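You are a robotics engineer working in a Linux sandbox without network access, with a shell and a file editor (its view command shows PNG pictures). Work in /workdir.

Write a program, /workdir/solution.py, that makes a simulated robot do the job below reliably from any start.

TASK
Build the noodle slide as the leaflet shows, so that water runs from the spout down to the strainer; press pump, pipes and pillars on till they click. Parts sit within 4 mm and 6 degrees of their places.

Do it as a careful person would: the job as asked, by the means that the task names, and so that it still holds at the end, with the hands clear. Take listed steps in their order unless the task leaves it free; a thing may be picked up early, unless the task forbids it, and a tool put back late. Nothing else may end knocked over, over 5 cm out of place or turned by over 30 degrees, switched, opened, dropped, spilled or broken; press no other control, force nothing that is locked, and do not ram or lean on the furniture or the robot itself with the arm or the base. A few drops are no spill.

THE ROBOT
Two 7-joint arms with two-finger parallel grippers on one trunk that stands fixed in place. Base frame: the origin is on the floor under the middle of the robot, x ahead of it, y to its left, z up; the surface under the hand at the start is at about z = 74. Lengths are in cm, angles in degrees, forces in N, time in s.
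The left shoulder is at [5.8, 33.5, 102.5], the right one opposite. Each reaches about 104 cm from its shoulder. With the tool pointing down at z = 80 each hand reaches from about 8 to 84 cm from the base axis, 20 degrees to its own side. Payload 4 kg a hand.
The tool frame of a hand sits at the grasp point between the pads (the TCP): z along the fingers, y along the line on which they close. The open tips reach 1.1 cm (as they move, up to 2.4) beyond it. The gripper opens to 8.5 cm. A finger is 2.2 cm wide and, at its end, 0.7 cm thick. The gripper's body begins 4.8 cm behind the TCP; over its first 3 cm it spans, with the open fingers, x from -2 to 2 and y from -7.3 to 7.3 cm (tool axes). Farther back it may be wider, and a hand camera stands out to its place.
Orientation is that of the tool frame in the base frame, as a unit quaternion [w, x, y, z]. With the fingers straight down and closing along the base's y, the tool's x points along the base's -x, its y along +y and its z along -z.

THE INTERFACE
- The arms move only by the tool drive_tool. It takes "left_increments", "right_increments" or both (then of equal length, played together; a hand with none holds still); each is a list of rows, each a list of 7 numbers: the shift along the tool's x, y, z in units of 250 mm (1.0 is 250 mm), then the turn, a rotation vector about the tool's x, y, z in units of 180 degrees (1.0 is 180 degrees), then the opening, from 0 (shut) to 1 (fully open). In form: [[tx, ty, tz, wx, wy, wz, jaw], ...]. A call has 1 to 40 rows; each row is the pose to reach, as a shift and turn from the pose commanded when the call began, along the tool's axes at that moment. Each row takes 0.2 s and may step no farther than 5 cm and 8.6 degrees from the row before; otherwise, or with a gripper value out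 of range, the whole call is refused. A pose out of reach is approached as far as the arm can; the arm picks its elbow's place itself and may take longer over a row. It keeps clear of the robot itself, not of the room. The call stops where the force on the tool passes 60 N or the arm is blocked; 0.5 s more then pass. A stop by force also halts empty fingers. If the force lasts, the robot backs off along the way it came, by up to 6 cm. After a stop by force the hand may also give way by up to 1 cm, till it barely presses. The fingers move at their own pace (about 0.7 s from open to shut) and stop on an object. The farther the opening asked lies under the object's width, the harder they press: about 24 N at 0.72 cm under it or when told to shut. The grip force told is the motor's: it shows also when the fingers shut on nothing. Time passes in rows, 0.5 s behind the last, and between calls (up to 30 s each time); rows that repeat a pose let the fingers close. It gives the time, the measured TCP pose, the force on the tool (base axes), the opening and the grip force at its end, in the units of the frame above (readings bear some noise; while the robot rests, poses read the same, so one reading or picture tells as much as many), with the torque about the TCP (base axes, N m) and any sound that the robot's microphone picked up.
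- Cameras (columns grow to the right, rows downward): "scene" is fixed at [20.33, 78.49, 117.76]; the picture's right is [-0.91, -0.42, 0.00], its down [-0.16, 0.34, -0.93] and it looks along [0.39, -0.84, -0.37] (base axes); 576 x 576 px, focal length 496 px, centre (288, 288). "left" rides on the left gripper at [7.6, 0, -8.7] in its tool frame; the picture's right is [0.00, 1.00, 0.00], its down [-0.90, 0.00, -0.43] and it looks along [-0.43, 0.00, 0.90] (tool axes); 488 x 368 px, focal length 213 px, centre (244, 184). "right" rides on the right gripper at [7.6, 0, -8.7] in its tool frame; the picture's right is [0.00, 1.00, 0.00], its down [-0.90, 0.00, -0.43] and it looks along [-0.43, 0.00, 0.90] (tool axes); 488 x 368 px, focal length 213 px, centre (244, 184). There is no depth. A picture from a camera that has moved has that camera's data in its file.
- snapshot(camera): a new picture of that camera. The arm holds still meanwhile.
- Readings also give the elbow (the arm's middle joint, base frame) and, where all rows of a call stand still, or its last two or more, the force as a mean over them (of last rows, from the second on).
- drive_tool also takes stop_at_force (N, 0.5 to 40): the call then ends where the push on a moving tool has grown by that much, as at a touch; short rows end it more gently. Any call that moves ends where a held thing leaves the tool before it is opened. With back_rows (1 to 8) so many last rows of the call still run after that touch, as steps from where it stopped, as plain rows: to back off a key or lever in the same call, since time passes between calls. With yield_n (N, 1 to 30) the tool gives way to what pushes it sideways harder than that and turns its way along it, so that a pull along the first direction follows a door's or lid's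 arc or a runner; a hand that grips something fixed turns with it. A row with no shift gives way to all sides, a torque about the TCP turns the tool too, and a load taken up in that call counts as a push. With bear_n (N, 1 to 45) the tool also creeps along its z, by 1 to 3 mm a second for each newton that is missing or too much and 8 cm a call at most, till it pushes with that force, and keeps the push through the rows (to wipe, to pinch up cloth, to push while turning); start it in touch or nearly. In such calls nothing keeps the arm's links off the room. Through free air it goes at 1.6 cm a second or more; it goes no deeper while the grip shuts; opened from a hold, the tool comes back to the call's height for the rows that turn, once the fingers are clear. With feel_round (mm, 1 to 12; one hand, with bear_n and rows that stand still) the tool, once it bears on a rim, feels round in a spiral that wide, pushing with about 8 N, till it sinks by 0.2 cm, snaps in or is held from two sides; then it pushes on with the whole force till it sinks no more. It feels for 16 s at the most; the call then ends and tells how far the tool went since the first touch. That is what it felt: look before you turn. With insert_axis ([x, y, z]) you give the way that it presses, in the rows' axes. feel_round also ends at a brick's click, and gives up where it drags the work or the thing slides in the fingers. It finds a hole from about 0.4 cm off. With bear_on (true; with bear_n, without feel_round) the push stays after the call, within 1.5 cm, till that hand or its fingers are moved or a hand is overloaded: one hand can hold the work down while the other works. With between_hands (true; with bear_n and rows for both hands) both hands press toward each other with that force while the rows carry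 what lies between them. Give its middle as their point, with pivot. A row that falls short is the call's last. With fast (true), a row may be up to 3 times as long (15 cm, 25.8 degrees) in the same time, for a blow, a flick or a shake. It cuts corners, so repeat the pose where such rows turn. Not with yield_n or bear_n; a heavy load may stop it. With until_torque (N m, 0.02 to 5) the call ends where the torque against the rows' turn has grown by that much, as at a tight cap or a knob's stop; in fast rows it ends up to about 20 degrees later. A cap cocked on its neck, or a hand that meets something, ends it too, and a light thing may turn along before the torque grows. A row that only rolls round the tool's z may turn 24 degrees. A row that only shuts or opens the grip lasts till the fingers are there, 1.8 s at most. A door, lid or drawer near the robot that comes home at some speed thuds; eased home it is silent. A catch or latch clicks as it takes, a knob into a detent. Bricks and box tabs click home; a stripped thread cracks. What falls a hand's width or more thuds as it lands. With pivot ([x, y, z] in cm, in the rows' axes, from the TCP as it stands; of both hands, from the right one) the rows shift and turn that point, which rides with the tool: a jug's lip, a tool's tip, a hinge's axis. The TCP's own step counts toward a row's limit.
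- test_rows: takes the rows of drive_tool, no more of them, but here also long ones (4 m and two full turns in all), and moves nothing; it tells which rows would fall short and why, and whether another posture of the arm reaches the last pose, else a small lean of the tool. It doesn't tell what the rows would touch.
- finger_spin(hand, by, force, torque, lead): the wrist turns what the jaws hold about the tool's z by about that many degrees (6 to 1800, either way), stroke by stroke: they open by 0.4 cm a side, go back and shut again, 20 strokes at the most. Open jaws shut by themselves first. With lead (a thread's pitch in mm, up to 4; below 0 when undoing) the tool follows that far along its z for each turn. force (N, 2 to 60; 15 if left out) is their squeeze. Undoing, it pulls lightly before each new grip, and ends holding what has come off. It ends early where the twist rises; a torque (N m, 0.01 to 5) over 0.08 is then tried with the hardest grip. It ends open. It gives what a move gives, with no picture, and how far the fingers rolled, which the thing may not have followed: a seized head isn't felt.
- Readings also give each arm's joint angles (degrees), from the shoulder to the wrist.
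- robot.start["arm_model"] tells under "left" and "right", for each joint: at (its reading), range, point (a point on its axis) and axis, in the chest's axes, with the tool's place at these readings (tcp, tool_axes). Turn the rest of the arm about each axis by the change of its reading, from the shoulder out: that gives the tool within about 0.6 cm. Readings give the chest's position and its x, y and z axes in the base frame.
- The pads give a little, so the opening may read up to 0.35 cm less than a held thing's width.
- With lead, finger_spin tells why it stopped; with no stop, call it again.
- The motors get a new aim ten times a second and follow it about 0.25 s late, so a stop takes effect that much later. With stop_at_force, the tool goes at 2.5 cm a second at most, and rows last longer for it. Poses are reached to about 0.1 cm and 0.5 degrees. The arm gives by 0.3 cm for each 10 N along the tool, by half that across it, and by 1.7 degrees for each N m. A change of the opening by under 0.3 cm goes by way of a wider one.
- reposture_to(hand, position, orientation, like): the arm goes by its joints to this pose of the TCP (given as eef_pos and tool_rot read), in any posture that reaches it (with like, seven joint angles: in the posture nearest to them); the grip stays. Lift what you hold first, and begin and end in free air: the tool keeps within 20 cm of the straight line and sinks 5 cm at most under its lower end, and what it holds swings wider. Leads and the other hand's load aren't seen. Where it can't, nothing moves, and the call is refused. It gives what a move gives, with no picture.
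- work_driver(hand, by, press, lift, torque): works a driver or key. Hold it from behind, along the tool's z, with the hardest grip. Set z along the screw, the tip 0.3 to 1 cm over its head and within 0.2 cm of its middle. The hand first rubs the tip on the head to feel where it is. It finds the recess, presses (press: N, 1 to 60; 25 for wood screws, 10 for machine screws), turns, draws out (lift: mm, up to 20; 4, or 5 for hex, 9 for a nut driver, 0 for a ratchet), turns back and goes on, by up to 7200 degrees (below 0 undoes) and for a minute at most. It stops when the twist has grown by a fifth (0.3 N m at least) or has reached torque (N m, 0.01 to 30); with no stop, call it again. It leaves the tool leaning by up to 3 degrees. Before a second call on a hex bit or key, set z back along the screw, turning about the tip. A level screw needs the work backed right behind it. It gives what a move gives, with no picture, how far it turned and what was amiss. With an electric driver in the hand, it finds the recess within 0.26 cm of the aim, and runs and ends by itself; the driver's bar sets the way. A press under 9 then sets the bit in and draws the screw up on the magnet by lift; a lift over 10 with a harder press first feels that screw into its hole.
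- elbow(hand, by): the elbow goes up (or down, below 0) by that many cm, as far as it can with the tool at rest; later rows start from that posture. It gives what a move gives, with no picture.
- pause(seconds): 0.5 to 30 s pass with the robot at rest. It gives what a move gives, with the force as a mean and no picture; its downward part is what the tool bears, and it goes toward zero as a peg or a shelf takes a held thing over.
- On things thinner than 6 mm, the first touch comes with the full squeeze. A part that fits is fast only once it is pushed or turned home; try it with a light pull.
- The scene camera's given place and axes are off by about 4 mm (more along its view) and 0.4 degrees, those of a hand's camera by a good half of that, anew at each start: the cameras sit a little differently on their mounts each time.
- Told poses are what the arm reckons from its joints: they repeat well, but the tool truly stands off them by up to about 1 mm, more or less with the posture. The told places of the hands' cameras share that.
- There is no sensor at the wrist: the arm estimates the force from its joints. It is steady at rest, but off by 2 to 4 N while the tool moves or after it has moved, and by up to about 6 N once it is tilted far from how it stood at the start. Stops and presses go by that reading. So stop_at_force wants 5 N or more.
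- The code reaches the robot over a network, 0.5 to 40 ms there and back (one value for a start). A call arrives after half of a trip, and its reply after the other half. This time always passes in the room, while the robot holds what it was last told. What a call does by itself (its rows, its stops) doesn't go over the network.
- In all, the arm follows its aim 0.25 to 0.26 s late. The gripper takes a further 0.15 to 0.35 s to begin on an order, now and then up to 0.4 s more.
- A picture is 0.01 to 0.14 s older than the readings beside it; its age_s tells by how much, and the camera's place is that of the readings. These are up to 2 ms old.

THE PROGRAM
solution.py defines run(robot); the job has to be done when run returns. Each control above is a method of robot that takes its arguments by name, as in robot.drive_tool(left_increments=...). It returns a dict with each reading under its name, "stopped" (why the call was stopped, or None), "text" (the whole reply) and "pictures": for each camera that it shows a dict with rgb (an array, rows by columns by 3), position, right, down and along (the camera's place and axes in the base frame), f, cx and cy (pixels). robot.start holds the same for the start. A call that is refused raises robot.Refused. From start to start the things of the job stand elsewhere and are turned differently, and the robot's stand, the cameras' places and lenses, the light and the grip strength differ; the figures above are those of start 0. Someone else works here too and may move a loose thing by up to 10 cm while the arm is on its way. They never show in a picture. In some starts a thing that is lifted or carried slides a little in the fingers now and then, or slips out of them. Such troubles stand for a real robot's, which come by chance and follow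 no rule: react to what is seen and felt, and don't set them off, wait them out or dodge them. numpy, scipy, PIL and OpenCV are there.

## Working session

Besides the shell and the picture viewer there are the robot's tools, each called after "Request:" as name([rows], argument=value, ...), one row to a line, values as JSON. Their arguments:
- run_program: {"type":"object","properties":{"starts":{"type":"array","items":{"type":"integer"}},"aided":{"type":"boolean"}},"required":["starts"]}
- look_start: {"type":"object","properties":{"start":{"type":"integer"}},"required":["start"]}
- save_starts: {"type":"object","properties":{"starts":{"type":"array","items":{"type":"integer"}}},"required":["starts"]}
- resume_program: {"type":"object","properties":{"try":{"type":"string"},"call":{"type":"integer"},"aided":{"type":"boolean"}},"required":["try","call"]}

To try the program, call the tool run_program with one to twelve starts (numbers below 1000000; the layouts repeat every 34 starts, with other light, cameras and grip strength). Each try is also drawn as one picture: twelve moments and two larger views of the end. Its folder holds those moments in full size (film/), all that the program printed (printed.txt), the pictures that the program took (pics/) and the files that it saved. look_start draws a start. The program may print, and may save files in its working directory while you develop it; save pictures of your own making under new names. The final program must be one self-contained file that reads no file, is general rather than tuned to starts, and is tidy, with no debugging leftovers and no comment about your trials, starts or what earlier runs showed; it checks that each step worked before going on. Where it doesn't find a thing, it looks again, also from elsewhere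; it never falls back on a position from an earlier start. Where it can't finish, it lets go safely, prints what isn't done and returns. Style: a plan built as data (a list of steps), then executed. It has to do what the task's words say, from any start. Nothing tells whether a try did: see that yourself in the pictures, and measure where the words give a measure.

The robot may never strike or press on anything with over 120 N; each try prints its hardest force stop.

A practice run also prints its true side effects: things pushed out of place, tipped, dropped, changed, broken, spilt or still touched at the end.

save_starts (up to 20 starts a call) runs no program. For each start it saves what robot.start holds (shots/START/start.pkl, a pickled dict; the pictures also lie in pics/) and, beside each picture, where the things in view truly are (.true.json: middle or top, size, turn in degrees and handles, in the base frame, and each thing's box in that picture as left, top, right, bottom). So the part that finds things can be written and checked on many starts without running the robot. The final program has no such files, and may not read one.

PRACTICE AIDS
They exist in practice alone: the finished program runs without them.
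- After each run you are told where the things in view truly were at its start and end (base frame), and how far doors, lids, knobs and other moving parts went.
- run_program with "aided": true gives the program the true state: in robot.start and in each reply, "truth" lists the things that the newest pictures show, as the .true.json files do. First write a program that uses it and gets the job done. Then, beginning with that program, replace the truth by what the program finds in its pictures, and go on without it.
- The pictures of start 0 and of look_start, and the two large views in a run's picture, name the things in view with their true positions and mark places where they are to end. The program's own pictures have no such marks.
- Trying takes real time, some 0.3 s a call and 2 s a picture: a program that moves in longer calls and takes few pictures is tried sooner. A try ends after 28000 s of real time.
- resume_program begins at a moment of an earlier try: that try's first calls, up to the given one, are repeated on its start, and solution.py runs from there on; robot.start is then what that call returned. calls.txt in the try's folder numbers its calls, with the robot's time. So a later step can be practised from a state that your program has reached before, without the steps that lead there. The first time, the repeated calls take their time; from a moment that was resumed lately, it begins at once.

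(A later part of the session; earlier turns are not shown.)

```bash
cd /workdir && cat dev/p3_sight.py dev/p4_search.py
```

```text
# ---------------------------------------------------------------- the hand's shape

CAMERA = shift(7.57, 0, -8.69) @ turn(y=-25.52) @ turn(z=90)
FULLY_OPEN = 8.5


def finger_tip(opening):
    """How far the finger tips reach beyond the TCP."""
    return np.sqrt(5.715 ** 2 - (opening / 2 - 0.6) ** 2) - 3.3


def finger_boxes(opening):
    """Both fingers as boxes (low corner, high corner) in the tool frame."""
    half, tip = opening / 2, finger_tip(opening)
    finger = [((-1.1, half, tip - 3.8), (1.1, half + 0.75, tip)),
              ((-1.15, half + 0.7, tip - 3.8), (1.15, half + 1.3, tip - 0.6)),
              ((-1.6, half + 0.3, tip - 5.6), (1.6, half + 2.0, tip - 3.8)),
              ((-1.0, half + 1.0, tip - 6.0), (1.0, half + 3.4, tip - 4.2)),
              ((-2.0, min(half, 2.0) + 0.1, -9.5), (2.0, half + 1.0, tip - 5.6)),
              ((-1.0, 2.0, -9.5), (1.0, 7.3, tip - 6.0))]
    mirrored = [((low[0], -high[1], low[2]), (high[0], -low[1], high[2])) for low, high in finger]
    return np.array(finger + mirrored + [((-2.0, -4.3, -9.5), (2.0, 4.3, -4.8))])


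def hand_boxes(opening):
    """The fingers, the wrist and the cameras on it."""
    return np.concatenate([finger_boxes(opening), [((-5.6, -2.0, -11.8), (-3.0, 2.0, -8.0)),
                                                   ((-3.9, -3.9, -36.0), (3.9, 3.9, -9.4)),
                                                   ((3.5, -1.6, -12.5), (10.0, 1.6, -8.2)),
                                                   ((3.5, -4.6, -19.0), (8.0, 4.6, -12.8))]])


def grip_boxes(opening, width):
    """The hand with the room that its pads sweep as they close to the width."""
    tip = finger_tip(opening)
    return np.concatenate([hand_boxes(opening), [((-1.1, y, tip - 3.8), (1.1, y + (opening - width) / 2, tip))
                                                 for y in (-opening / 2, width / 2)]])


# ---------------------------------------------------------------- pictures

WOOD_TINT = np.array([1.0, 0.92, 0.73])
ANY = (-9, -8, 400, 401)

# Hue, saturation and value of each colour, each as: none, full, full, none.
SHADES = {
    DARK: (ANY, (-1, 0, 0.5, 0.8), (-1, 0, 0.35, 0.6)),
    WHITE: (ANY, (-1, 0, 0.13, 0.25), (0.35, 0.55, 2, 3)),
    RED: ((-30, -15, 14, 24), (0.25, 0.45, 2, 3), (0.04, 0.1, 2, 3)),
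    YELLOW: ((30, 37, 57, 64), (0.42, 0.62, 2, 3), (0.15, 0.3, 2, 3)),
    BLUE: ((195, 208, 235, 255), (0.15, 0.35, 2, 3), (0.12, 0.25, 2, 3)),
    CYAN: ((172, 186, 208, 218), (0.2, 0.4, 2, 3), (0.12, 0.25, 2, 3)),
    GREEN: ((62, 78, 130, 155), (0.15, 0.35, 2, 3), (0.04, 0.1, 2, 3)),
    LIME: ((50, 60, 85, 105), (0.06, 0.16, 0.7, 0.9), (0.15, 0.3, 2, 3)),
    BROWN: ((12, 22, 34, 40), (0.35, 0.5, 2, 3), (0.08, 0.16, 2, 3)),
    TAN: ((30, 36, 50, 58), (0.28, 0.42, 0.7, 0.85), (0.15, 0.3, 2, 3)),
    PALE: ((28, 35, 58, 68), (0.05, 0.15, 0.6, 0.75), (0.3, 0.45, 2, 3)),
}


class Picture:
    """A hand camera's picture. mount is the camera's error of place; it is shared and refined later."""

    def __init__(self, shot, opening, mount, gains=None):
        self.rgb = np.asarray(shot["rgb"], np.float32)
        self.height, self.width = self.rgb.shape[:2]
        self.focal, self.centre = shot["f"], np.array([shot["cx"], shot["cy"]]) - 0.5
        self.told = np.eye(4)
        self.told[:3] = np.transpose([shot[key] for key in ("right", "down", "along", "position")])
        self.told[:3, :3] = Rotation.from_matrix(self.told[:3, :3]).as_matrix()
        self.tool, self.mount = self.told @ inverse(CAMERA), mount
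        fingers = [list(itertools.product(*zip(*box))) for box in finger_boxes(opening)]
        self.free = 1 - self.covered(apply(self.tool, fingers))
        self.free[[0, 1, -2, -1]] = self.free[:, [0, 1, -2, -1]] = 0
        self.gains = self.table_gains() if gains is None else gains

        smooth = cv2.GaussianBlur(self.rgb, (0, 0), 0.6)
        clipped = np.clip((smooth.min(2, keepdims=True) - 235) / 15, 0, 1)
        balanced = smooth * (self.gains + clipped * (1 - self.gains))
        red, green, blue = cv2.split(balanced)
        self.tones = cv2.merge([(red + green + blue) / 3, 1.3 * (red - green), (red + green) / 2 - blue])
        hue, saturation, value = cv2.split(cv2.cvtColor(balanced / 255, cv2.COLOR_RGB2HSV))
        channels = wrapped(hue - 120) + 120, saturation, value
        shades = [np.prod([np.interp(c, band, (0, 1, 1, 0)) for c, band in zip(channels, SHADES[colour])], 0)
                  for colour in sorted(SHADES)]
        slopes = np.sum(np.square(np.gradient(self.tones, axis=(0, 1))), (0, 3))
        self.shades = np.float32(shades + [cv2.GaussianBlur(slopes / (slopes + 6 ** 2), (0, 0), 1.5)])
        # Pale wood differs from the table only in being lighter or yellower than what is round it.
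        ground = cv2.morphologyEx(self.tones, cv2.MORPH_OPEN, np.ones((19, 19), np.uint8))
        self.shades[PALE] *= np.maximum(np.interp(self.tones[..., 0] / (ground[..., 0] + 1), (1.05, 1.2), (0, 1)),
                                        np.interp(self.tones[..., 2] - ground[..., 2], (12, 25), (0, 1)))
        self.glare = np.float32(np.interp(value, (0.84, 0.95), (0, 0.55)) * (saturation < 0.4))

    @property
    def pose(self):
        return self.told @ twist(self.mount)

    def pixels(self, points):
        """Where points given in the camera's frame show."""
        return points[..., :2] / np.maximum(points[..., 2:], 0.5) * self.focal + self.centre

    def project(self, points):
        return self.pixels(apply(inverse(self.pose), points))

    def covered(self, bodies):
        """The pixels behind convex bodies, each given by its corners."""
        mask = np.zeros((self.height, self.width), np.uint8)
        for corners in bodies:
            cv2.fillConvexPoly(mask, cv2.convexHull(self.project(corners).round().astype(np.int32)), 1)
        return cv2.dilate(mask, np.ones((3, 3), np.uint8))

    def table_gains(self):
        """The white balance that gives the table its known tint."""
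        pixels = self.project(lattice((40, 75), (-50, 40), 1.0, TABLE))
        colours = self.sample(self.rgb, pixels[self.shows(pixels)])
        colours = colours[(colours.min(1) > 90) & (colours.max(1) < 252) & (colours[:, 0] > 1.08 * colours[:, 2])]
        gains = WOOD_TINT / np.median([WOOD_TINT, *(colours / colours[:, 1:2])], 0)
        return np.float32(np.clip(gains / gains[1], 0.85, 1.15))

    def sample(self, image, pixels):
        flat = pixels.reshape(-1, 2).astype(np.float32)
        padded = np.resize(flat, (-(-len(flat) // 1024) * 1024, 2)).reshape(-1, 1024, 2)
        values = cv2.remap(image, padded, None, cv2.INTER_LINEAR).reshape(-1, *image.shape[2:])
        return values[:len(flat)].reshape(pixels.shape[:-1] + image.shape[2:])

    def cells(self, pixels):
        """Rows and columns; what lies outside the picture falls on its border."""
        return (np.clip(pixels[..., 1] + 0.5, 0, self.height - 1).astype(int),
                np.clip(pixels[..., 0] + 0.5, 0, self.width - 1).astype(int))

    def shows(self, pixels):
        return self.free[self.cells(pixels)] > 0

    def shade(self, colours, pixels):
        """How well each pixel matches its colour, from 0 to 1."""
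        return self.shades[(colours, *self.cells(pixels))]


def first_hits(rays, corners):
    """For rays from the origin: the multiple of each that first meets a triangle, and which."""
    a, b, c = corners.transpose(1, 0, 2)
    edges = np.stack([np.cross(b, c), np.cross(c, a), np.cross(a, b)]).astype(np.float32)
    shares = rays.astype(np.float32) @ edges.transpose(0, 2, 1)
    within = (shares.min(0) >= 0) | (shares.max(0) <= 0)
    with np.errstate(divide="ignore", invalid="ignore"):
        depths = np.sum(a * edges[0], 1).astype(np.float32) / shares.sum(0)
    depths = np.where(within & (depths > 0), depths, np.inf)
    return depths.min(1), depths.argmin(1)


def unhidden(points, solids):
    """Which points no solid hides; points and the solids' poses are in the camera's frame."""
    seen = points[:, 2] > 2
    ranges = np.linalg.norm(points, axis=1)
    for mesh, view in solids:
        middle = apply(view, mesh.middle)
        near = seen & (np.linalg.norm(np.cross(points, middle), axis=1) < mesh.radius * ranges)
        if near.any():
            depths = first_hits(points[near], apply(view, mesh.corners))[0]
            seen[near] = depths > 1 - 0.15 / ranges[near]
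    return seen


def in_view(picture, solids):
    back = inverse(picture.pose)
    return [(mesh, back @ pose) for mesh, pose in solids]


# ---------------------------------------------------------------- fitting meshes to edges

def outline(picture, mesh, view, others=(), spacing=3.0):
    """Points on the mesh's visible edges, their normals in the picture, and the colours behind and
    before each along its normal (-1 for the background)."""
    eye = inverse(view)[:3, 3]
    facing = np.sum((eye - mesh.corners[:, 0]) * mesh.normals, 1)[mesh.sides] > 0
    drawn = np.flatnonzero((facing[:, 0] != facing[:, 1]) | (mesh.creases & facing.any(1)))
    drawn = drawn[(apply(view, mesh.ends[drawn])[..., 2] > 2).all(1)]
    pixels = picture.pixels(apply(view, mesh.ends[drawn]))
    spans = pixels[:, 1] - pixels[:, 0]
    normals = unit(spans[:, ::-1] * (1, -1))
    colours = np.full((len(drawn), 2), -1)
    for faces, faced in zip(mesh.sides[drawn].T, facing[drawn].T):
        before = np.sum((picture.pixels(apply(view, mesh.corners[faces].mean(1))) - pixels[:, 0]) * normals, 1) > 0
        colours[faced, before[faced].astype(int)] = mesh.colours[faces[faced]]

    marks = np.concatenate([[0], np.cumsum(np.minimum(np.linalg.norm(spans, axis=1), 600))])
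    along = np.arange(spacing / 2, marks[-1], spacing)
    edge = np.searchsorted(marks, along) - 1
    share = ((along - marks[edge]) / np.diff(marks)[edge])[:, None]
    points = mesh.ends[drawn[edge], 0] * (1 - share) + mesh.ends[drawn[edge], 1] * share
    seen = np.flatnonzero(picture.shows(picture.pixels(apply(view, points))))
    seen = seen[unhidden(apply(view, points[seen]), [(mesh, view), *others])]
    return points[seen], normals[edge[seen]], colours[edge[seen]]


def edge_matches(picture, mesh, view, reach, others=()):
    """For points on the mesh's edges: the nearest fitting edge in the picture, and its strength (0 to 1)."""
    points, normals, colours = outline(picture, mesh, view, others)
    if not len(points):
        return points, normals, np.zeros(0), np.zeros(0)
    pixels = picture.pixels(apply(view, points))
    steps = np.arange(-reach - 1.25, reach + 1.3, 0.5)
    lines = pixels[:, None] + steps[:, None] * normals[:, None]
    beside = normals[:, None, ::-1] * (1, -1)
    tones = sum(picture.sample(picture.tones, lines + k * beside) for k in (-1, 0, 1)) / 3
    slopes = np.linalg.norm(tones[:, 3:] - tones[:, :-3], axis=2)
    before, here, after = slopes[:, :-2], slopes[:, 1:-1], slopes[:, 2:]
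    places = steps[1:-4] + 0.75
    spots = pixels[:, None] + places[:, None] * normals[:, None]

    agreement = ((here >= before) & (here > after) & picture.shows(spots)).astype(float)
    for own, way in zip(colours.T, (-2.0, 2.0)):
        shade = picture.shade(np.where(own < 0, colours.max(1), own)[:, None], spots + way * normals[:, None])
        agreement *= np.where(own[:, None] < 0, 1 - 0.6 * shade, 0.4 + 0.6 * shade)
    merit = agreement * here / (here + 40) * np.exp(-0.7 * (places / reach) ** 2)
    pick = np.arange(len(points)), merit.argmax(1)
    offsets = places[pick[1]] + 0.25 * (before[pick] - after[pick]) / np.minimum(before[pick] - 2 * here[pick] + after[pick], -1e-3)
    strength = agreement[pick] * here[pick] ** 2 / (here[pick] ** 2 + 15 ** 2)
    return points, normals, np.sum(pixels * normals, 1) + np.clip(offsets, -reach - 1, reach + 1), strength


def fit(mesh, pictures, views_of, spread, others=(), reaches=(4, 2.5, 1.5)):
    """Finds the numbers x for which the mesh, seen from views_of(x), lies on the pictures' edges.

    spread tells how far from zero each number is expected. Returns x and the share of the
    mesh's edges that the pictures confirm.
    """
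    spread = np.asarray(spread, float)
    x, support = np.zeros(len(spread)), 0.0
    blockers = [in_view(picture, others) for picture in pictures]
    for reach in reaches:
        matches = [edge_matches(picture, mesh, view, reach, blocking)
                   for picture, view, blocking in zip(pictures, views_of(x), blockers)]
        strength = np.concatenate([match[3] for match in matches])
        if len(strength) < 12:
            return x, 0.0

        def misses(x):
            return np.concatenate([np.sum(picture.pixels(apply(view, points)) * normals, 1) - found for picture, view,
                                   (points, normals, found, _) in zip(pictures, views_of(x), matches)])

        miss = misses(x)
        slopes = np.transpose([(misses(x + step) - miss) * 100 for step in np.diag(spread / 100)])
        for scale in (0.6 * reach, 0.4 * reach, 0.3 * reach, 0.3 * reach):
            weighted = slopes.T * strength / (1 + (miss / scale) ** 2) / (4 * scale ** 2)
            step = np.linalg.solve(weighted @ slopes + np.eye(len(x)), -weighted @ miss - x / spread)
            x, miss = x + step * spread, miss + slopes @ step
        support = np.mean(strength * np.exp(-(miss / 1.2) ** 2))
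    return x, support


def fit_with_jumps(mesh, pictures, views_of, spread, jumps, others=()):
    """Like fit, but where it fits clearly better, some of the numbers may have jumped by a few times jumps."""
    x, support = fit(mesh, pictures, views_of, spread, others)
    for _ in range(2):
        trials = []
        for jump, times in itertools.product(np.diag(jumps)[np.nonzero(jumps)], (-2.5, -1, 1, 2.5)):
            more, agreed = fit(mesh, pictures, lambda more: views_of(x + times * jump + more), spread + jump, others)
            trials.append((agreed, x + times * jump + more))
        agreed, jumped = max(trials, key=lambda trial: trial[0])
        if agreed < support + 0.05:
            break
        x, support = jumped, agreed
    return x, support


# ---------------------------------------------------------------- finding meshes by their colours

def slid(pose, x):
    """The pose moved over the table: along x, along y and round the upright."""
    return shift(x[0], x[1]) @ turned_about(pose, pose[:3, 3], (0, 0, x[2]))


def tumbled(mesh, pose, x):
    """The pose shifted by x[:3] and turned by x[3:] about the mesh's middle, in the mesh's axes."""
    return shift(*x[:3]) @ pose @ turned_about(np.eye(4), mesh.middle, x[3:])


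def colour_scores(mesh, pictures, maps, poses, count):
    """For each pose: how well the pixels under count points of the mesh match their colours."""
    faces = mesh.cloud_faces[:count]
    points, normals = np.float32(mesh.cloud[:count]), np.float32(mesh.normals[faces])
    colours = mesh.colours[faces]
    worth = np.float32(np.where(colours == TAN, 0.3, 1.0))
    scores, weights = np.zeros(len(poses)), np.full(len(poses), 0.3)
    for picture, (shades, free) in zip(pictures, maps):
        for first in range(0, len(poses), 4000):
            batch = slice(first, first + 4000)
            views = np.float32(inverse(picture.pose) @ poses[batch])
            turns = views[:, :3, :3].transpose(0, 2, 1)
            eyes = -(turns @ views[:, :3, 3:])[..., 0]
            facing = np.maximum(eyes @ normals.T - np.sum(points * normals, 1), 0) * worth
            cells = picture.cells(picture.pixels(points @ turns + views[:, None, :3, 3]))
            facing *= free[cells] / (facing.sum(1, keepdims=True) + 1e-6)
            scores[batch] += np.sum(facing * shades[(colours, *cells)], 1)
            weights[batch] += facing.sum(1)
    return scores / weights


def contrast_maps(picture, mesh, point, others):
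    """The shades less their surroundings' at the mesh's scale, and the pixels that nothing else explains."""
    blur = 1 + 2 * int(2.2 * np.median(mesh.high - mesh.low) * picture.focal
                       / max(np.linalg.norm(point - picture.pose[:3, 3]), 10) / 2)
    bodies = [apply(pose, body) for other, pose in others
              for body in ([other.vertices] if other.radius < 12 else other.corners[other.colours != DARK])]
    back = inverse(picture.pose)
    taken = picture.covered([body for body in bodies if apply(back, body)[:, 2].min() > 1])
    shades = picture.shades.copy()
    for colour in np.unique(mesh.colours):
        shades[colour] -= 0.9 * cv2.blur(shades[colour] * (1 - taken), (blur, blur))
    return shades, np.float32(picture.free * (1 - taken))


def proposals(mesh, pictures, poses, yaw_pitch, others, count, free=False):
    """The best distinct poses by colour, refined between the places and yaws that were given;
    if free, in height and tilt too."""
    def varied(pose, x):
        return tumbled(mesh, pose, x * (1, 1, 1.3, 16, 16, 16)) if free else slid(pose, x[:3] * (1, 1, yaw_pitch))

    maps = [contrast_maps(picture, mesh, poses[:, :3, 3].mean(0), others) for picture in pictures]
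    poses = poses[np.argsort(-colour_scores(mesh, pictures, maps, poses, 60))[:800]]
    poses = poses[np.argsort(-colour_scores(mesh, pictures, maps, poses, 300))]
    random = np.random.default_rng(0)
    found = []
    while len(poses) and len(found) < count:
        best = poses[0]
        poses = poses[np.linalg.norm((poses - best)[:, :3] @ (*mesh.middle, 1), axis=1) > 2.5]
        for size in (1.0, 0.8, 0.6, 0.4, 0.3, 0.2) * free + (0.6, 0.3, 0.15):
            near = np.array([best] + [varied(best, x) for x in random.normal(0, size, (50, 6))])
            best = near[colour_scores(mesh, pictures, maps, near, 300).argmax()]
        found.append(best)
    return found


def cover(mesh, pose, pictures, others):
    """How well the mesh's visible surface has its colours, and how many whole views of it that rests on."""
    points, faces = mesh.cloud[:400], mesh.cloud_faces[:400]
    colours = mesh.colours[faces]
    matched, shown, views = np.zeros(len(SHADES)), np.zeros(len(SHADES)), 0.0
    for picture in pictures:
        view = inverse(picture.pose) @ pose
        seen = apply(view, points)
        facing = np.maximum(-np.sum(unit(seen) * (mesh.normals[faces] @ view[:3, :3].T), 1), 0)
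        facing[facing > 0] *= unhidden(seen[facing > 0], [(mesh, view)])
        weights = facing / (facing.sum() + 1e-6) * picture.shows(picture.pixels(seen))
        weights[weights > 0] *= unhidden(seen[weights > 0], in_view(picture, others))
        washed_out = picture.glare[picture.cells(picture.pixels(seen))] * np.isin(colours, (TAN, LIME))
        matched += np.bincount(colours, weights * np.maximum(picture.shade(colours, picture.pixels(seen)), washed_out), len(SHADES))
        shown += np.bincount(colours, weights, len(SHADES))
        views += weights.sum()
    worth = np.sqrt(shown) * (np.arange(len(SHADES)) != DARK) + 1e-9
    return np.exp(np.average(np.log(0.05 + 0.95 * matched / (shown + 1e-9)), weights=worth)), views


def placings(rest, places, yaws):
    """The pose rest, turned by each yaw, at each place."""
    poses = np.tile([turn(z=yaw) @ rest for yaw in yaws], (len(places), 1, 1, 1))
    poses[..., :3, 3] += places[:, None]
    return poses.reshape(-1, 4, 4)
```

```bash
cd /workdir && cat dev/p5_arm.py dev/p6_scene.py
```

```text
# ---------------------------------------------------------------- an arm

HAND_LENGTH, UPPER_ARM, FOREARM = 30.95, 42.08, 31.43
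SHORTEST_STRETCH, LONGEST_STRETCH, SHARPEST_BEND = 30.0, 72.0, 110.0
PLAIN_POSTURE = [-32, 7, 0, 94, 0, 80, 6]
DOWN = turn(y=180)

# stretch: from shoulder to wrist; bend and roll: of the wrist; droop: how far the hand points below
# the forearm's line; front: how far the wrist is before the robot.
Posture = namedtuple("Posture", "stretch bend roll droop front")


class Setback(Exception):
    """A step didn't go as planned."""


def between(a, b, pitch=4.6, angle=8.0):
    """Evenly spaced poses from just after a to b."""
    vector = rotation_vector(inverse(a) @ b)
    count = int(max(distance(a, b) / pitch, np.linalg.norm(vector) / angle)) + 1
    return [shift(*(b - a)[:3, 3] * k / count) @ a @ turn(*vector * k / count) for k in range(1, count + 1)]


def righted(pose, share):
    """The tool's pose with a share of its lean taken out."""
    return turned_about(pose, pose[:3, 3], unit(np.cross(UP, pose[:3, 2])) * lean(pose @ DOWN) * share)


class Arm:
    def __init__(self, robot, name):
        self.robot, self.name = robot, name
        self.side = 1 if name == "left" else -1
        self.shoulder = np.array([5.8, 33.5 * self.side, 102.5])
        self.note(robot.start)
        self.opening, self.closed = FULLY_OPEN, False
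        self.heard = ""
        self.held, self.hold, self.source, self.girth = None, None, None, 0.0
        self.mount = np.zeros(6)
        self.gains = Picture(robot.start["pictures"][name], self.width, self.mount).gains

    def note(self, reply):
        position, quaternion, width, joints = (np.array(reply[f"{self.name}_{what}"], float)
                                               for what in ("eef_pos", "tool_rot", "grip_width", "joint angles"))
        self.tool = shift(*position)
        self.tool[:3, :3] = Rotation.from_quat(np.roll(quaternion, -1)).as_matrix()
        self.width, self.joints = float(np.clip(width, 0, FULLY_OPEN)), joints

    def look(self):
        picture = Picture(self.robot.snapshot(camera=self.name)["pictures"][self.name], self.width, self.mount, self.gains)
        self.tool = picture.tool
        return picture

    def is_empty(self):
        return not self.held or self.width < self.girth - 0.8

    def check_grip(self):
        if self.held and self.is_empty():
            raise Setback(f"the {self.held.kind.name} slipped out of the fingers")

    def posture(self, pose):
        """How the arm has the tool at the pose, with the elbow up."""
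        wrist = pose[:3, 3] - HAND_LENGTH * pose[:3, 2]
        stretch, way = np.linalg.norm(wrist - self.shoulder), unit(wrist - self.shoulder)
        up = unit(UP - way[2] * way)
        slope = np.arccos(np.clip((FOREARM ** 2 - UPPER_ARM ** 2 + stretch ** 2) / (2 * FOREARM * stretch), -1, 1))
        x, y, z = (np.cos(slope) * way - np.sin(slope) * up) @ pose[:3, :3]
        below = -(np.sin(slope) * way + np.cos(slope) * up) @ pose[:3, 2]
        return Posture(stretch, *np.degrees([np.arccos(z), -np.arctan2(y, x), np.arcsin(below)]), wrist[0])

    def leaned(self, pose):
        """The pose, leaned about the TCP as far as the arm's length and the wrist's bend ask."""
        axis = unit(np.cross(pose[:3, 2], pose[:3, 3] - self.shoulder))
        for angle in np.arange(0, 45, 0.5):
            trial = turned_about(pose, pose[:3, 3], axis * angle)
            posture = self.posture(trial)
            if posture.stretch <= LONGEST_STRETCH and posture.bend <= SHARPEST_BEND:
                break
        return trial

    def swing(self, a, b):
        """Poses from a to b, turning the way round that the wrist's roll allows. The tool is righted
        on the way where that keeps the wrist off the body, or bent: a straight one may flip over."""
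        short = heading(b @ inverse(a))
        ways = []
        for yaw, righting in itertools.product((short, short - np.copysign(360, short)), (0, 1)):
            tilt = rotation_vector(inverse(a) @ turn(z=-yaw) @ b)
            count = int(max(distance(a, b) / 4.4, np.hypot(yaw, np.linalg.norm(tilt)) / 7.5)) + 1
            poses = [righted(shift(*(b - a)[:3, 3] * k) @ turned_about(a, a[:3, 3], (0, 0, yaw * k)) @ turn(*tilt * k),
                             righting * np.sin(np.pi * k)) for k in np.linspace(0, 1, count + 1)]
            postures = [self.posture(pose) for pose in poses]
            rolls = np.unwrap([self.roll()] + [posture.roll + 180 * self.is_flipped() for posture in postures], period=360)
            straits = sum(max(20 - posture.droop, 0) + 2 * max(23 - posture.front, 0) for posture in postures)
            ways.append((max(abs(rolls[-1]), 150) + 0.15 * abs(yaw) + min(straits, 40) + 5 * righting + 0.01 * straits, poses[1:]))
        return [self.leaned(pose) for pose in min(ways, key=lambda way: way[0])[1]]

    def roll(self):
        return self.joints[6] * self.side

    def eased(self):
        """The tool's pose, rolled back if the wrist's roll is at its limit."""
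        return self.tool @ turn(z=-np.copysign(60, self.roll()) if abs(self.roll()) > 172 else 0)

    def drive(self, poses, **options):
        """Moves the tool through the poses. Returns why it stopped early, or None."""
        while poses:
            start, rows = self.tool, []
            steps = between(start, poses[0]) + poses[1:]
            poses = steps[:1] + [pose for a, b in zip(steps, steps[1:]) for pose in between(a, b)]
            while poses and len(rows) < 40 and not (rows and np.linalg.norm(rows[-1][3:6]) > 0.9):
                step = inverse(start) @ poses.pop(0)
                rows.append([*(step[:3, 3] / 25).tolist(), *(rotation_vector(step) / 180).tolist(),
                             0.0 if self.closed else float(self.opening / FULLY_OPEN)])
            try:
                reply = self.robot.drive_tool(**{f"{self.name}_increments": rows}, **options)
            except self.robot.Refused as refusal:
                raise Setback(f"a move was refused: {refusal}")
            self.note(reply)
            self.heard += str(reply.get("heard") or "")
            if reply["stopped"]:
                return str(reply["stopped"])
        return None

    def move(self, poses):
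        """A move through free air, which has to arrive."""
        if not poses:
            return
        stopped = self.drive(list(poses))
        self.check_grip()
        if stopped:
            raise Setback(f"the {self.name} hand stopped: {stopped}")
        if distance(self.tool, poses[-1]) > 1.5 or angle_between(self.tool, poses[-1]) > 5:
            raise Setback(f"the {self.name} hand fell short of its aim")

    def bear(self, force, stroke=None, **options):
        """Presses straight down, at rest or along a stroke."""
        poses = [self.tool] * 8 if stroke is None else between(self.tool, shift(*stroke) @ self.tool, 0.3)
        self.drive(poses, bear_n=force, insert_axis=(-self.tool[2, :3]).tolist(), **options)
        self.check_grip()

    def is_flipped(self):
        return bool(self.joints[5] < 0)

    def is_wound(self):
        """Passing the elbow round the shoulder's upright axis winds that joint toward its limit."""
        return abs(self.joints[2]) > 60 or self.joints[1] < -5 or self.is_flipped()

    def unwind(self):
        """Takes the plain posture. A flipped wrist has to straighten for that, so the hand ends raised."""
        pose = self.tool @ turned_about(np.eye(4), -HAND_LENGTH * UP, (0, 55 * self.is_flipped(), 0))
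        quaternion = np.roll(Rotation.from_matrix(pose[:3, :3]).as_quat(), 1)
        try:
            self.note(self.robot.reposture_to(hand=self.name, position=pose[:3, 3].tolist(),
                                              orientation=quaternion.tolist(), like=PLAIN_POSTURE))
        except self.robot.Refused:
            print(f"the {self.name} arm keeps its posture")

    def shut(self):
        self.closed = True
        self.drive([self.tool] * 3)

    def open(self):
        """Back to the opening that the fingers had before they shut."""
        self.closed = False
        self.drive([self.tool] * 3)


def camera_pose(target, yaw, slant, gap):
    """The tool pose from which the camera, gap away, has the target in clear view.

    The tool closes along y turned by yaw. With no slant the target lies straight below the camera.
    """
    pose = turn(z=yaw) @ turn(y=15 - slant) @ DOWN
    ray = apply(turn(z=yaw) @ turn(y=-slant), -UP)
    return shift(*target - gap * ray - (pose @ CAMERA)[:3, 3]) @ pose


# ---------------------------------------------------------------- what stands where

SURE, SURE_EDGES = 0.09, 0.28
TABLE_X, TABLE_Y = (-25, 38), (-54, 52)


class Match(namedtuple("Match", "quality edges pose")):
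    """How well a pose agrees with the pictures: in all, and by its edges alone."""

    def confirms(self, level):
        """Whether an expected part is there; glare can hide its colour, but not its outline."""
        return self.quality > level * SURE or self.edges > level * SURE_EDGES


def judged(mesh, pose, support, pictures, others):
    share, views = cover(mesh, pose, pictures, others)
    return Match(support * share * views / (views + 0.3), support, pose)


def matched(mesh, pose, pictures, others):
    """The pose fitted to the pictures by sliding it, and how well it then agrees with them."""
    backs = [inverse(picture.pose) for picture in pictures]
    x, support = fit(mesh, pictures, lambda x: backs @ slid(pose, x), (0.6, 0.6, 10), others)
    return judged(mesh, slid(pose, x), support, pictures, others)


def matched_freely(mesh, pose, pictures, others):
    """The same with the height and the tilt free too."""
    backs = [inverse(picture.pose) for picture in pictures]
    x, support = fit(mesh, pictures, lambda x: backs @ tumbled(mesh, pose, x), (0.5, 0.5, 0.5, 6, 6, 12), others)
    return judged(mesh, tumbled(mesh, pose, x), support, pictures, others)


def polished(mesh, found, pictures, others):
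    """The match after swings about either end and random jumps, for as long as they better it."""
    random, angle = np.random.default_rng(0), 60 / mesh.radius
    swings = [turned_about(np.eye(4), end * UP, times * angle * axis)
              for end in (0, mesh.high[2]) for axis in np.eye(3)[:2] for times in (-2, -1, 1, 2)]
    while True:
        jumps = [tumbled(mesh, found.pose, x) for x in random.normal(0, (0.8, 0.8, 0.8, angle, angle, 25), (16, 6))]
        jumped = best([matched_freely(mesh, pose, pictures, others) for pose in jumps + list(found.pose @ swings)])
        if jumped.quality <= 1.1 * found.quality + 0.003:
            return best([found, jumped])
        found = jumped


def aimed(kind, pose, pictures, sweep=40):
    """A spout's thin nozzle is sought apart from its cap: the pose is turned to where it clearly shows."""
    if kind is not SPOUT:
        return pose
    yaws = np.arange(-sweep, sweep + 1, 2)
    scores, counts = np.zeros((2, len(yaws)))
    for (k, yaw), picture in itertools.product(enumerate(yaws), pictures):
        view = inverse(picture.pose) @ pose @ turn(z=yaw)
        points, normals, found, strength = edge_matches(picture, kind.mesh, view, 4)
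        miss = np.sum(picture.pixels(apply(view, points)) * normals, 1) - found
        hits = (strength * np.exp(-(miss / 2.4) ** 2))[points[:, 0] > 1.9]
        scores[k], counts[k] = scores[k] + np.sum(hits - 0.12), counts[k] + len(hits)
    gain = (scores.max() - scores[np.abs(yaws) <= 4].max()) / (counts.max() + 10)
    return pose @ turn(z=yaws[scores.argmax()]) if gain > 0.15 else pose


def standings(kind, places):
    """Upright poses at the places; only a chute is so long that its yaw counts from the first."""
    return placings(np.eye(4), places[::3], np.arange(0, 180, 15)) if kind is CHUTE else placings(np.eye(4), places, [0])


def best(matches):
    return max(matches, key=lambda match: match.quality)


class Part:
    """pose is None while it isn't known where the part is; step is the step that has seated it.

    misses counts how often it was wanted and not seen; doubts are places where it wrongly seemed to be.
    """

    def __init__(self, kind):
        self.kind, self.pose, self.step = kind, None, None
        self.misses, self.doubts, self.dropped = 0, [], False

    def middle(self, pose=None):
        return apply(self.pose if pose is None else pose, self.kind.mesh.middle)

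    def likeliest(self, matches):
        """The best of the matches. Each doubt about its place counts against a match, and so
        does lying, unless the part has been dropped."""
        def trust(pose):
            doubts = sum(np.linalg.norm(self.middle(pose) - place) < 2.5 for place in self.doubts)
            return 0.6 ** (doubts + (is_fallen(pose) and not self.dropped))

        return best([match._replace(quality=match.quality * trust(match.pose)) for match in matches])


class Scene:
    """table is the point that the searches centre on: straight ahead at first, then where the basin was found."""

    def __init__(self):
        self.basin, self.leaflet = None, None
        self.table = np.array([58.0, 0.0, TABLE])
        self.parts = [Part(kind) for kind in KIT]

    def solids(self, without=None):
        things = [(BASIN, self.basin), (LEAFLET, self.leaflet)] + [(p.kind.mesh, p.pose) for p in self.parts if p is not without]
        return [(mesh, pose) for mesh, pose in things if pose is not None]

    def points(self, without=None):
        return np.float32(np.concatenate([[self.table]] + [apply(pose, mesh.points) for mesh, pose in self.solids(without)]))

    def loose(self, kind=None):
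        return [part for part in self.parts if part.step is None and kind in (None, part.kind)]

    def strays(self):
        """The loose parts in or over the basin, the highest first."""
        return sorted((part for part in self.loose() if part.pose is not None and self.in_basin(part.middle())),
                      key=lambda part: -part.middle()[2])

    def roof(self, stray):
        """The highest seated chute or spout above a stray part, or None."""
        above = [part for part in self.parts if part.step and part.kind in (CHUTE, SPOUT) and part.middle()[2] > stray.middle()[2]]
        return max(above, key=lambda part: part.middle()[2], default=None)

    def undone(self):
        return [step for step in PLAN if not any(part.step is step for part in self.parts)]

    def in_basin(self, points, margin=0.0):
        return (np.abs(apply(inverse(self.basin), points)[..., :2]) < np.add((14.0, 14.8), margin)).all(-1)

    def table_places(self, pitch):
        """Points on the table and on the basin's floor, before the leaflet, where a part may be."""
        places = lattice(self.table[0] + TABLE_X, self.table[1] + TABLE_Y, pitch, TABLE)
        places[self.in_basin(places), 2] += FLOOR
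        if self.leaflet is None:
            return places
        behind = apply(inverse(self.leaflet), places)
        return places[(behind[:, 0] < 0) | (np.abs(behind[:, 1]) > 21)]

    def vacant(self, places, part):
        """Of the places, those where the other things leave room for this part; never none."""
        room = cKDTree(self.points(part)).query(places + UP * 2.5)[0]
        return places[room >= min(part.kind.mesh.high[1] - 0.8, 1.8, room.max())]

    def is_taken(self, part, pose):
        """Whether another loose part is where this one would be at the pose."""
        return any(clearance(part.kind.mesh.box, pose, apply(other.pose, other.kind.mesh.points)) < 0.2
                   for other in self.loose() if other is not part and other.pose is not None)

    def places_round(self, part, count):
        places = self.table_places(0.7)
        return places[np.argsort(np.linalg.norm(places - part.middle(), axis=1))[:count]]

    def set_basin(self, pose):
        self.table = pose[:3, 3] if self.basin is None else self.table
        self.basin = pose
        for part in self.parts:
            if part.step:
                part.pose = pose @ part.step.place

    def landmarks(self):
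        """The basin's marks with the parts that are fast on it, as one mesh, and all that may hide them."""
        fast = [part for part in self.parts if part.step and part.step.clicks]
        mesh = Mesh(*mark_pieces(), *[(apply(p.step.place, p.kind.mesh.corners), p.kind.mesh.colours) for p in fast])
        return mesh, [(other, pose) for other, pose in self.solids() if not any(pose is part.pose for part in fast)]

    def find_basin(self, pictures):
        """Returns whether it was found."""
        mesh = self.landmarks()[0]
        poses = placings(np.eye(4), lattice((35, 85), (-30, 30), 1.0, TABLE), np.arange(-30, 31, 5))
        found = best([matched(mesh, pose, pictures, []) for pose in proposals(mesh, pictures, poses, 5, [], 3)])
        if found.quality > SURE:
            self.set_basin(found.pose)
        return found.quality > SURE

    def track_basin(self, pictures):
        """Follows the small shifts that pressing gives the basin. Returns whether it was seen."""
        mesh, others = self.landmarks()
        backs = [inverse(picture.pose) for picture in pictures]
        x, support = fit_with_jumps(mesh, pictures, lambda x: backs @ slid(self.basin, x), (0.2, 0.2, 0.3), (0.4, 0.4, 0), others)
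        if support > 0.18:
            self.set_basin(slid(self.basin, x))
        return support > 0.18

    def calibrate(self, arms, pictures):
        """Fits both cameras' mounts and the basin's place together."""
        hands = [[arm.mount is picture.mount for arm in arms].index(True) for picture in pictures]

        def views_of(x):
            return [inverse(picture.told @ twist(x[6 * hand:])) @ slid(self.basin, x[12:]) for picture, hand in zip(pictures, hands)]

        x, _ = fit(MARKS, pictures, views_of, ([0.2] * 3 + [0.3] * 3) * 2 + [0.5, 0.5, 1], self.solids()[1:], (5, 3, 2, 1.5))
        arms[0].mount[:], arms[1].mount[:] = x[:6], x[6:12]
        self.set_basin(slid(self.basin, x[12:]))

    def find_leaflet(self, pictures):
        x, y = self.table[:2]
        poses = placings(np.eye(4), lattice((x + 15, x + 38), (y - 20, y + 20), 1.0, TABLE), np.arange(-24, 25, 4))
        self.leaflet = proposals(LEAFLET_PRINT, pictures, poses, 4, [], 1)[0]

    def search(self, part, pictures, places, count=4):
        """The best match for the part standing upright at one of the places."""
        kind, others, places = part.kind, self.solids(part), self.vacant(places, part)
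        yaws = {CHUTE: (0, 180), SPOUT: range(0, 360, 24)}.get(kind, (0, 30, 60) if kind.period else (0,))
        starts = proposals(kind.cues[0], pictures, standings(kind, places), 12, others, count)
        found = part.likeliest(matched(kind.mesh, pose @ turn(z=yaw), pictures, others) for yaw in yaws for pose in starts)
        return part.likeliest([matched(kind.mesh, aimed(kind, found.pose, pictures, 180), pictures, others)])

    def ground(self, kind, pose):
        """The point of the table or of the basin's floor under a part at this pose."""
        x, y, _ = apply(pose, kind.mesh.middle * UP)
        return shift(x, y, TABLE + FLOOR * self.in_basin((x, y, TABLE)))

    def settled(self, kind, pose):
        """The nearest pose in which a part stands or lies flat on the ground."""
        rest = max((rest @ turn(z=spin) for rest in kind.rests for spin in kind.spins), key=lambda rest: rest[2, :3] @ pose[2, :3])
        return self.ground(kind, pose) @ turn(z=heading(pose @ inverse(rest))) @ rest

    def search_dropped(self, part, pictures, places, count):
        """The best match for the part near one of the places, also where it lies or leans on something."""
        kind, mesh, others = part.kind, part.kind.mesh, self.solids(part)
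        lying = placings(kind.sides[0], places[::2], np.arange(0, 360, 10))
        starts = [self.ground(kind, pose) @ turn(z=heading(pose @ inverse(kind.sides[0])) + yaw) @ rest
                  for cue in kind.cues for pose in proposals(cue, pictures, lying, 8, others, count)
                  for yaw in range(0, 360, 45 if max(mesh.high - mesh.low) < 8 else 180) for rest in kind.rests[1:]]
        starts += [pose for poses in (lying, standings(kind, places))
                   for pose in proposals(mesh, pictures, poses, 0, others, count // 2, True)]
        rough = sorted((matched_freely(mesh, pose, pictures, others) for pose in starts),
                       key=lambda match: -part.likeliest([match]).quality)[:3]
        fine = [polished(mesh, match, pictures, others) for match in rough]
        rests = [self.settled(kind, match.pose) for match in rough + fine]
        rests += [self.basin @ step.place for step in self.undone()[:1] if step.kind is kind and step.clicks]
        return part.likeliest([match._replace(quality=match.quality / 1.12) for match in fine]
                              + [matched(mesh, pose, pictures, others) for pose in rests])

    def confirm(self, part, pictures):
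        return part.likeliest([matched(part.kind.mesh, part.pose, pictures, self.solids(part))])

    def find_parts(self, pictures):
        """Confirms the loose parts where they were, then searches for the others, ever more widely."""
        places = self.table_places(1.0)

        def where_it_was(part):
            return [] if part.pose is None else [self.confirm(part, pictures)]

        def beside_the_basin(part):
            return [self.search(part, pictures, places[~self.in_basin(places, 1)])]

        def anywhere(part):
            return [search(part, pictures, places, 12) for search in (self.search, self.search_dropped)]

        missing = self.loose()
        for matches, enough in ((where_it_was, SURE), (beside_the_basin, 1.5 * SURE), (anywhere, SURE)):
            for part in missing:
                lenience = 0.8 ** min(part.misses, 4) if matches is anywhere else 1
                part.pose = best([Match(enough * lenience, 0, None)] + matches(part)).pose
            missing = [part for part in missing if part.pose is None]

    def find_toppled(self, pictures):
        """Tells standing from lying for the loose parts that aren't plainly seen as they were."""
        for part in self.loose():
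            if part.pose is not None:
                found, places = self.confirm(part, pictures), self.places_round(part, 300)
                if found.quality < 3 * SURE or part.dropped:
                    part.pose = best([found, self.search(part, pictures, places, 2),
                                      self.search_dropped(part, pictures, places, 2)]).pose

    def refit(self, part, picture, yaw, spread, jumps):
        """The part's match after sliding it along and across the direction yaw and turning it."""
        mesh, others, back = part.kind.mesh, self.solids(part), inverse(picture.pose)
        pose, axes = aimed(part.kind, part.pose, [picture]), turn(z=yaw)[:3, :3]
        x, support = fit_with_jumps(mesh, [picture], lambda x: [back @ slid(pose, axes @ x)], spread, jumps, others)
        return judged(mesh, slid(pose, axes @ x), support, [picture], others)

    def relocate(self, part, picture):
        """Refits a loose part in the picture; where it isn't at its place, searches round about."""
        found = self.refit(part, picture, heading(part.pose), (0.4, 0.4, 6), (0.5, 0.3, 0))
        if found.quality < 2 * SURE and lean(part.pose) < 5 and part.pose[2, 3] < TABLE + 1:
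            other = self.search(part, [picture], self.places_round(part, 1100))
            if other.quality > 1.5 * max(found.quality, SURE) and (distance(other.pose, found.pose) > 1 or found.quality < SURE):
                found = other
        part.pose = part.kind.alike(found.pose, part.pose) if found.confirms(0.7) else None

    def is_gone(self, part, pictures):
        share, views = cover(part.kind.mesh, part.pose, pictures, self.solids(part))
        return views > 0.5 and share < 0.25

    def follow_parts(self, target, picture):
        """Refits the target and any other loose part in view that has been moved."""
        for part in self.loose():
            if part is target or (part.pose is not None and self.is_gone(part, [picture])):
                self.relocate(part, picture)

    def misfit(self, part, step, pictures):
        """The part's match near its seat, free in all six ways, and how far off that is (1 is the limit)."""
        kind, others = part.kind, self.solids(part)
        seat = kind.alike(self.basin @ step.place, part.pose)
        start = aimed(kind, seat, pictures)
        backs = [inverse(picture.pose) @ start for picture in pictures]
        x, support = fit_with_jumps(kind.mesh, pictures, lambda x: backs @ twist(x), (0.15, 0.15, 0.2, 1, 1, 2),
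                                    (0.4, 0.4, 0.5, 5, 5, 5 * (kind is CHUTE)), others)
        error = kind.alike(inverse(seat) @ start @ twist(x), np.eye(4))
        dx, dy, dz = apply(error, kind.mesh.middle * UP) - kind.mesh.middle * UP
        return (judged(kind.mesh, seat @ error, support, pictures, others),
                max(np.hypot(dx, dy) / 0.4, dz / 0.8, lean(error) / 4.5, abs(heading(error)) / 4.5))

    def unseated(self, pictures):
        """Of the parts that only rest on their seats: those clearly seen off them, each with its pose if known."""
        for part in self.parts:
            if part.step and not part.step.clicks and part.kind is not SLEEVE:
                found, misfit = self.misfit(part, part.step, pictures)
                if found.quality > SURE and misfit > 2:
                    yield part, found.pose
                elif self.is_gone(part, pictures):
                    yield part, None
```

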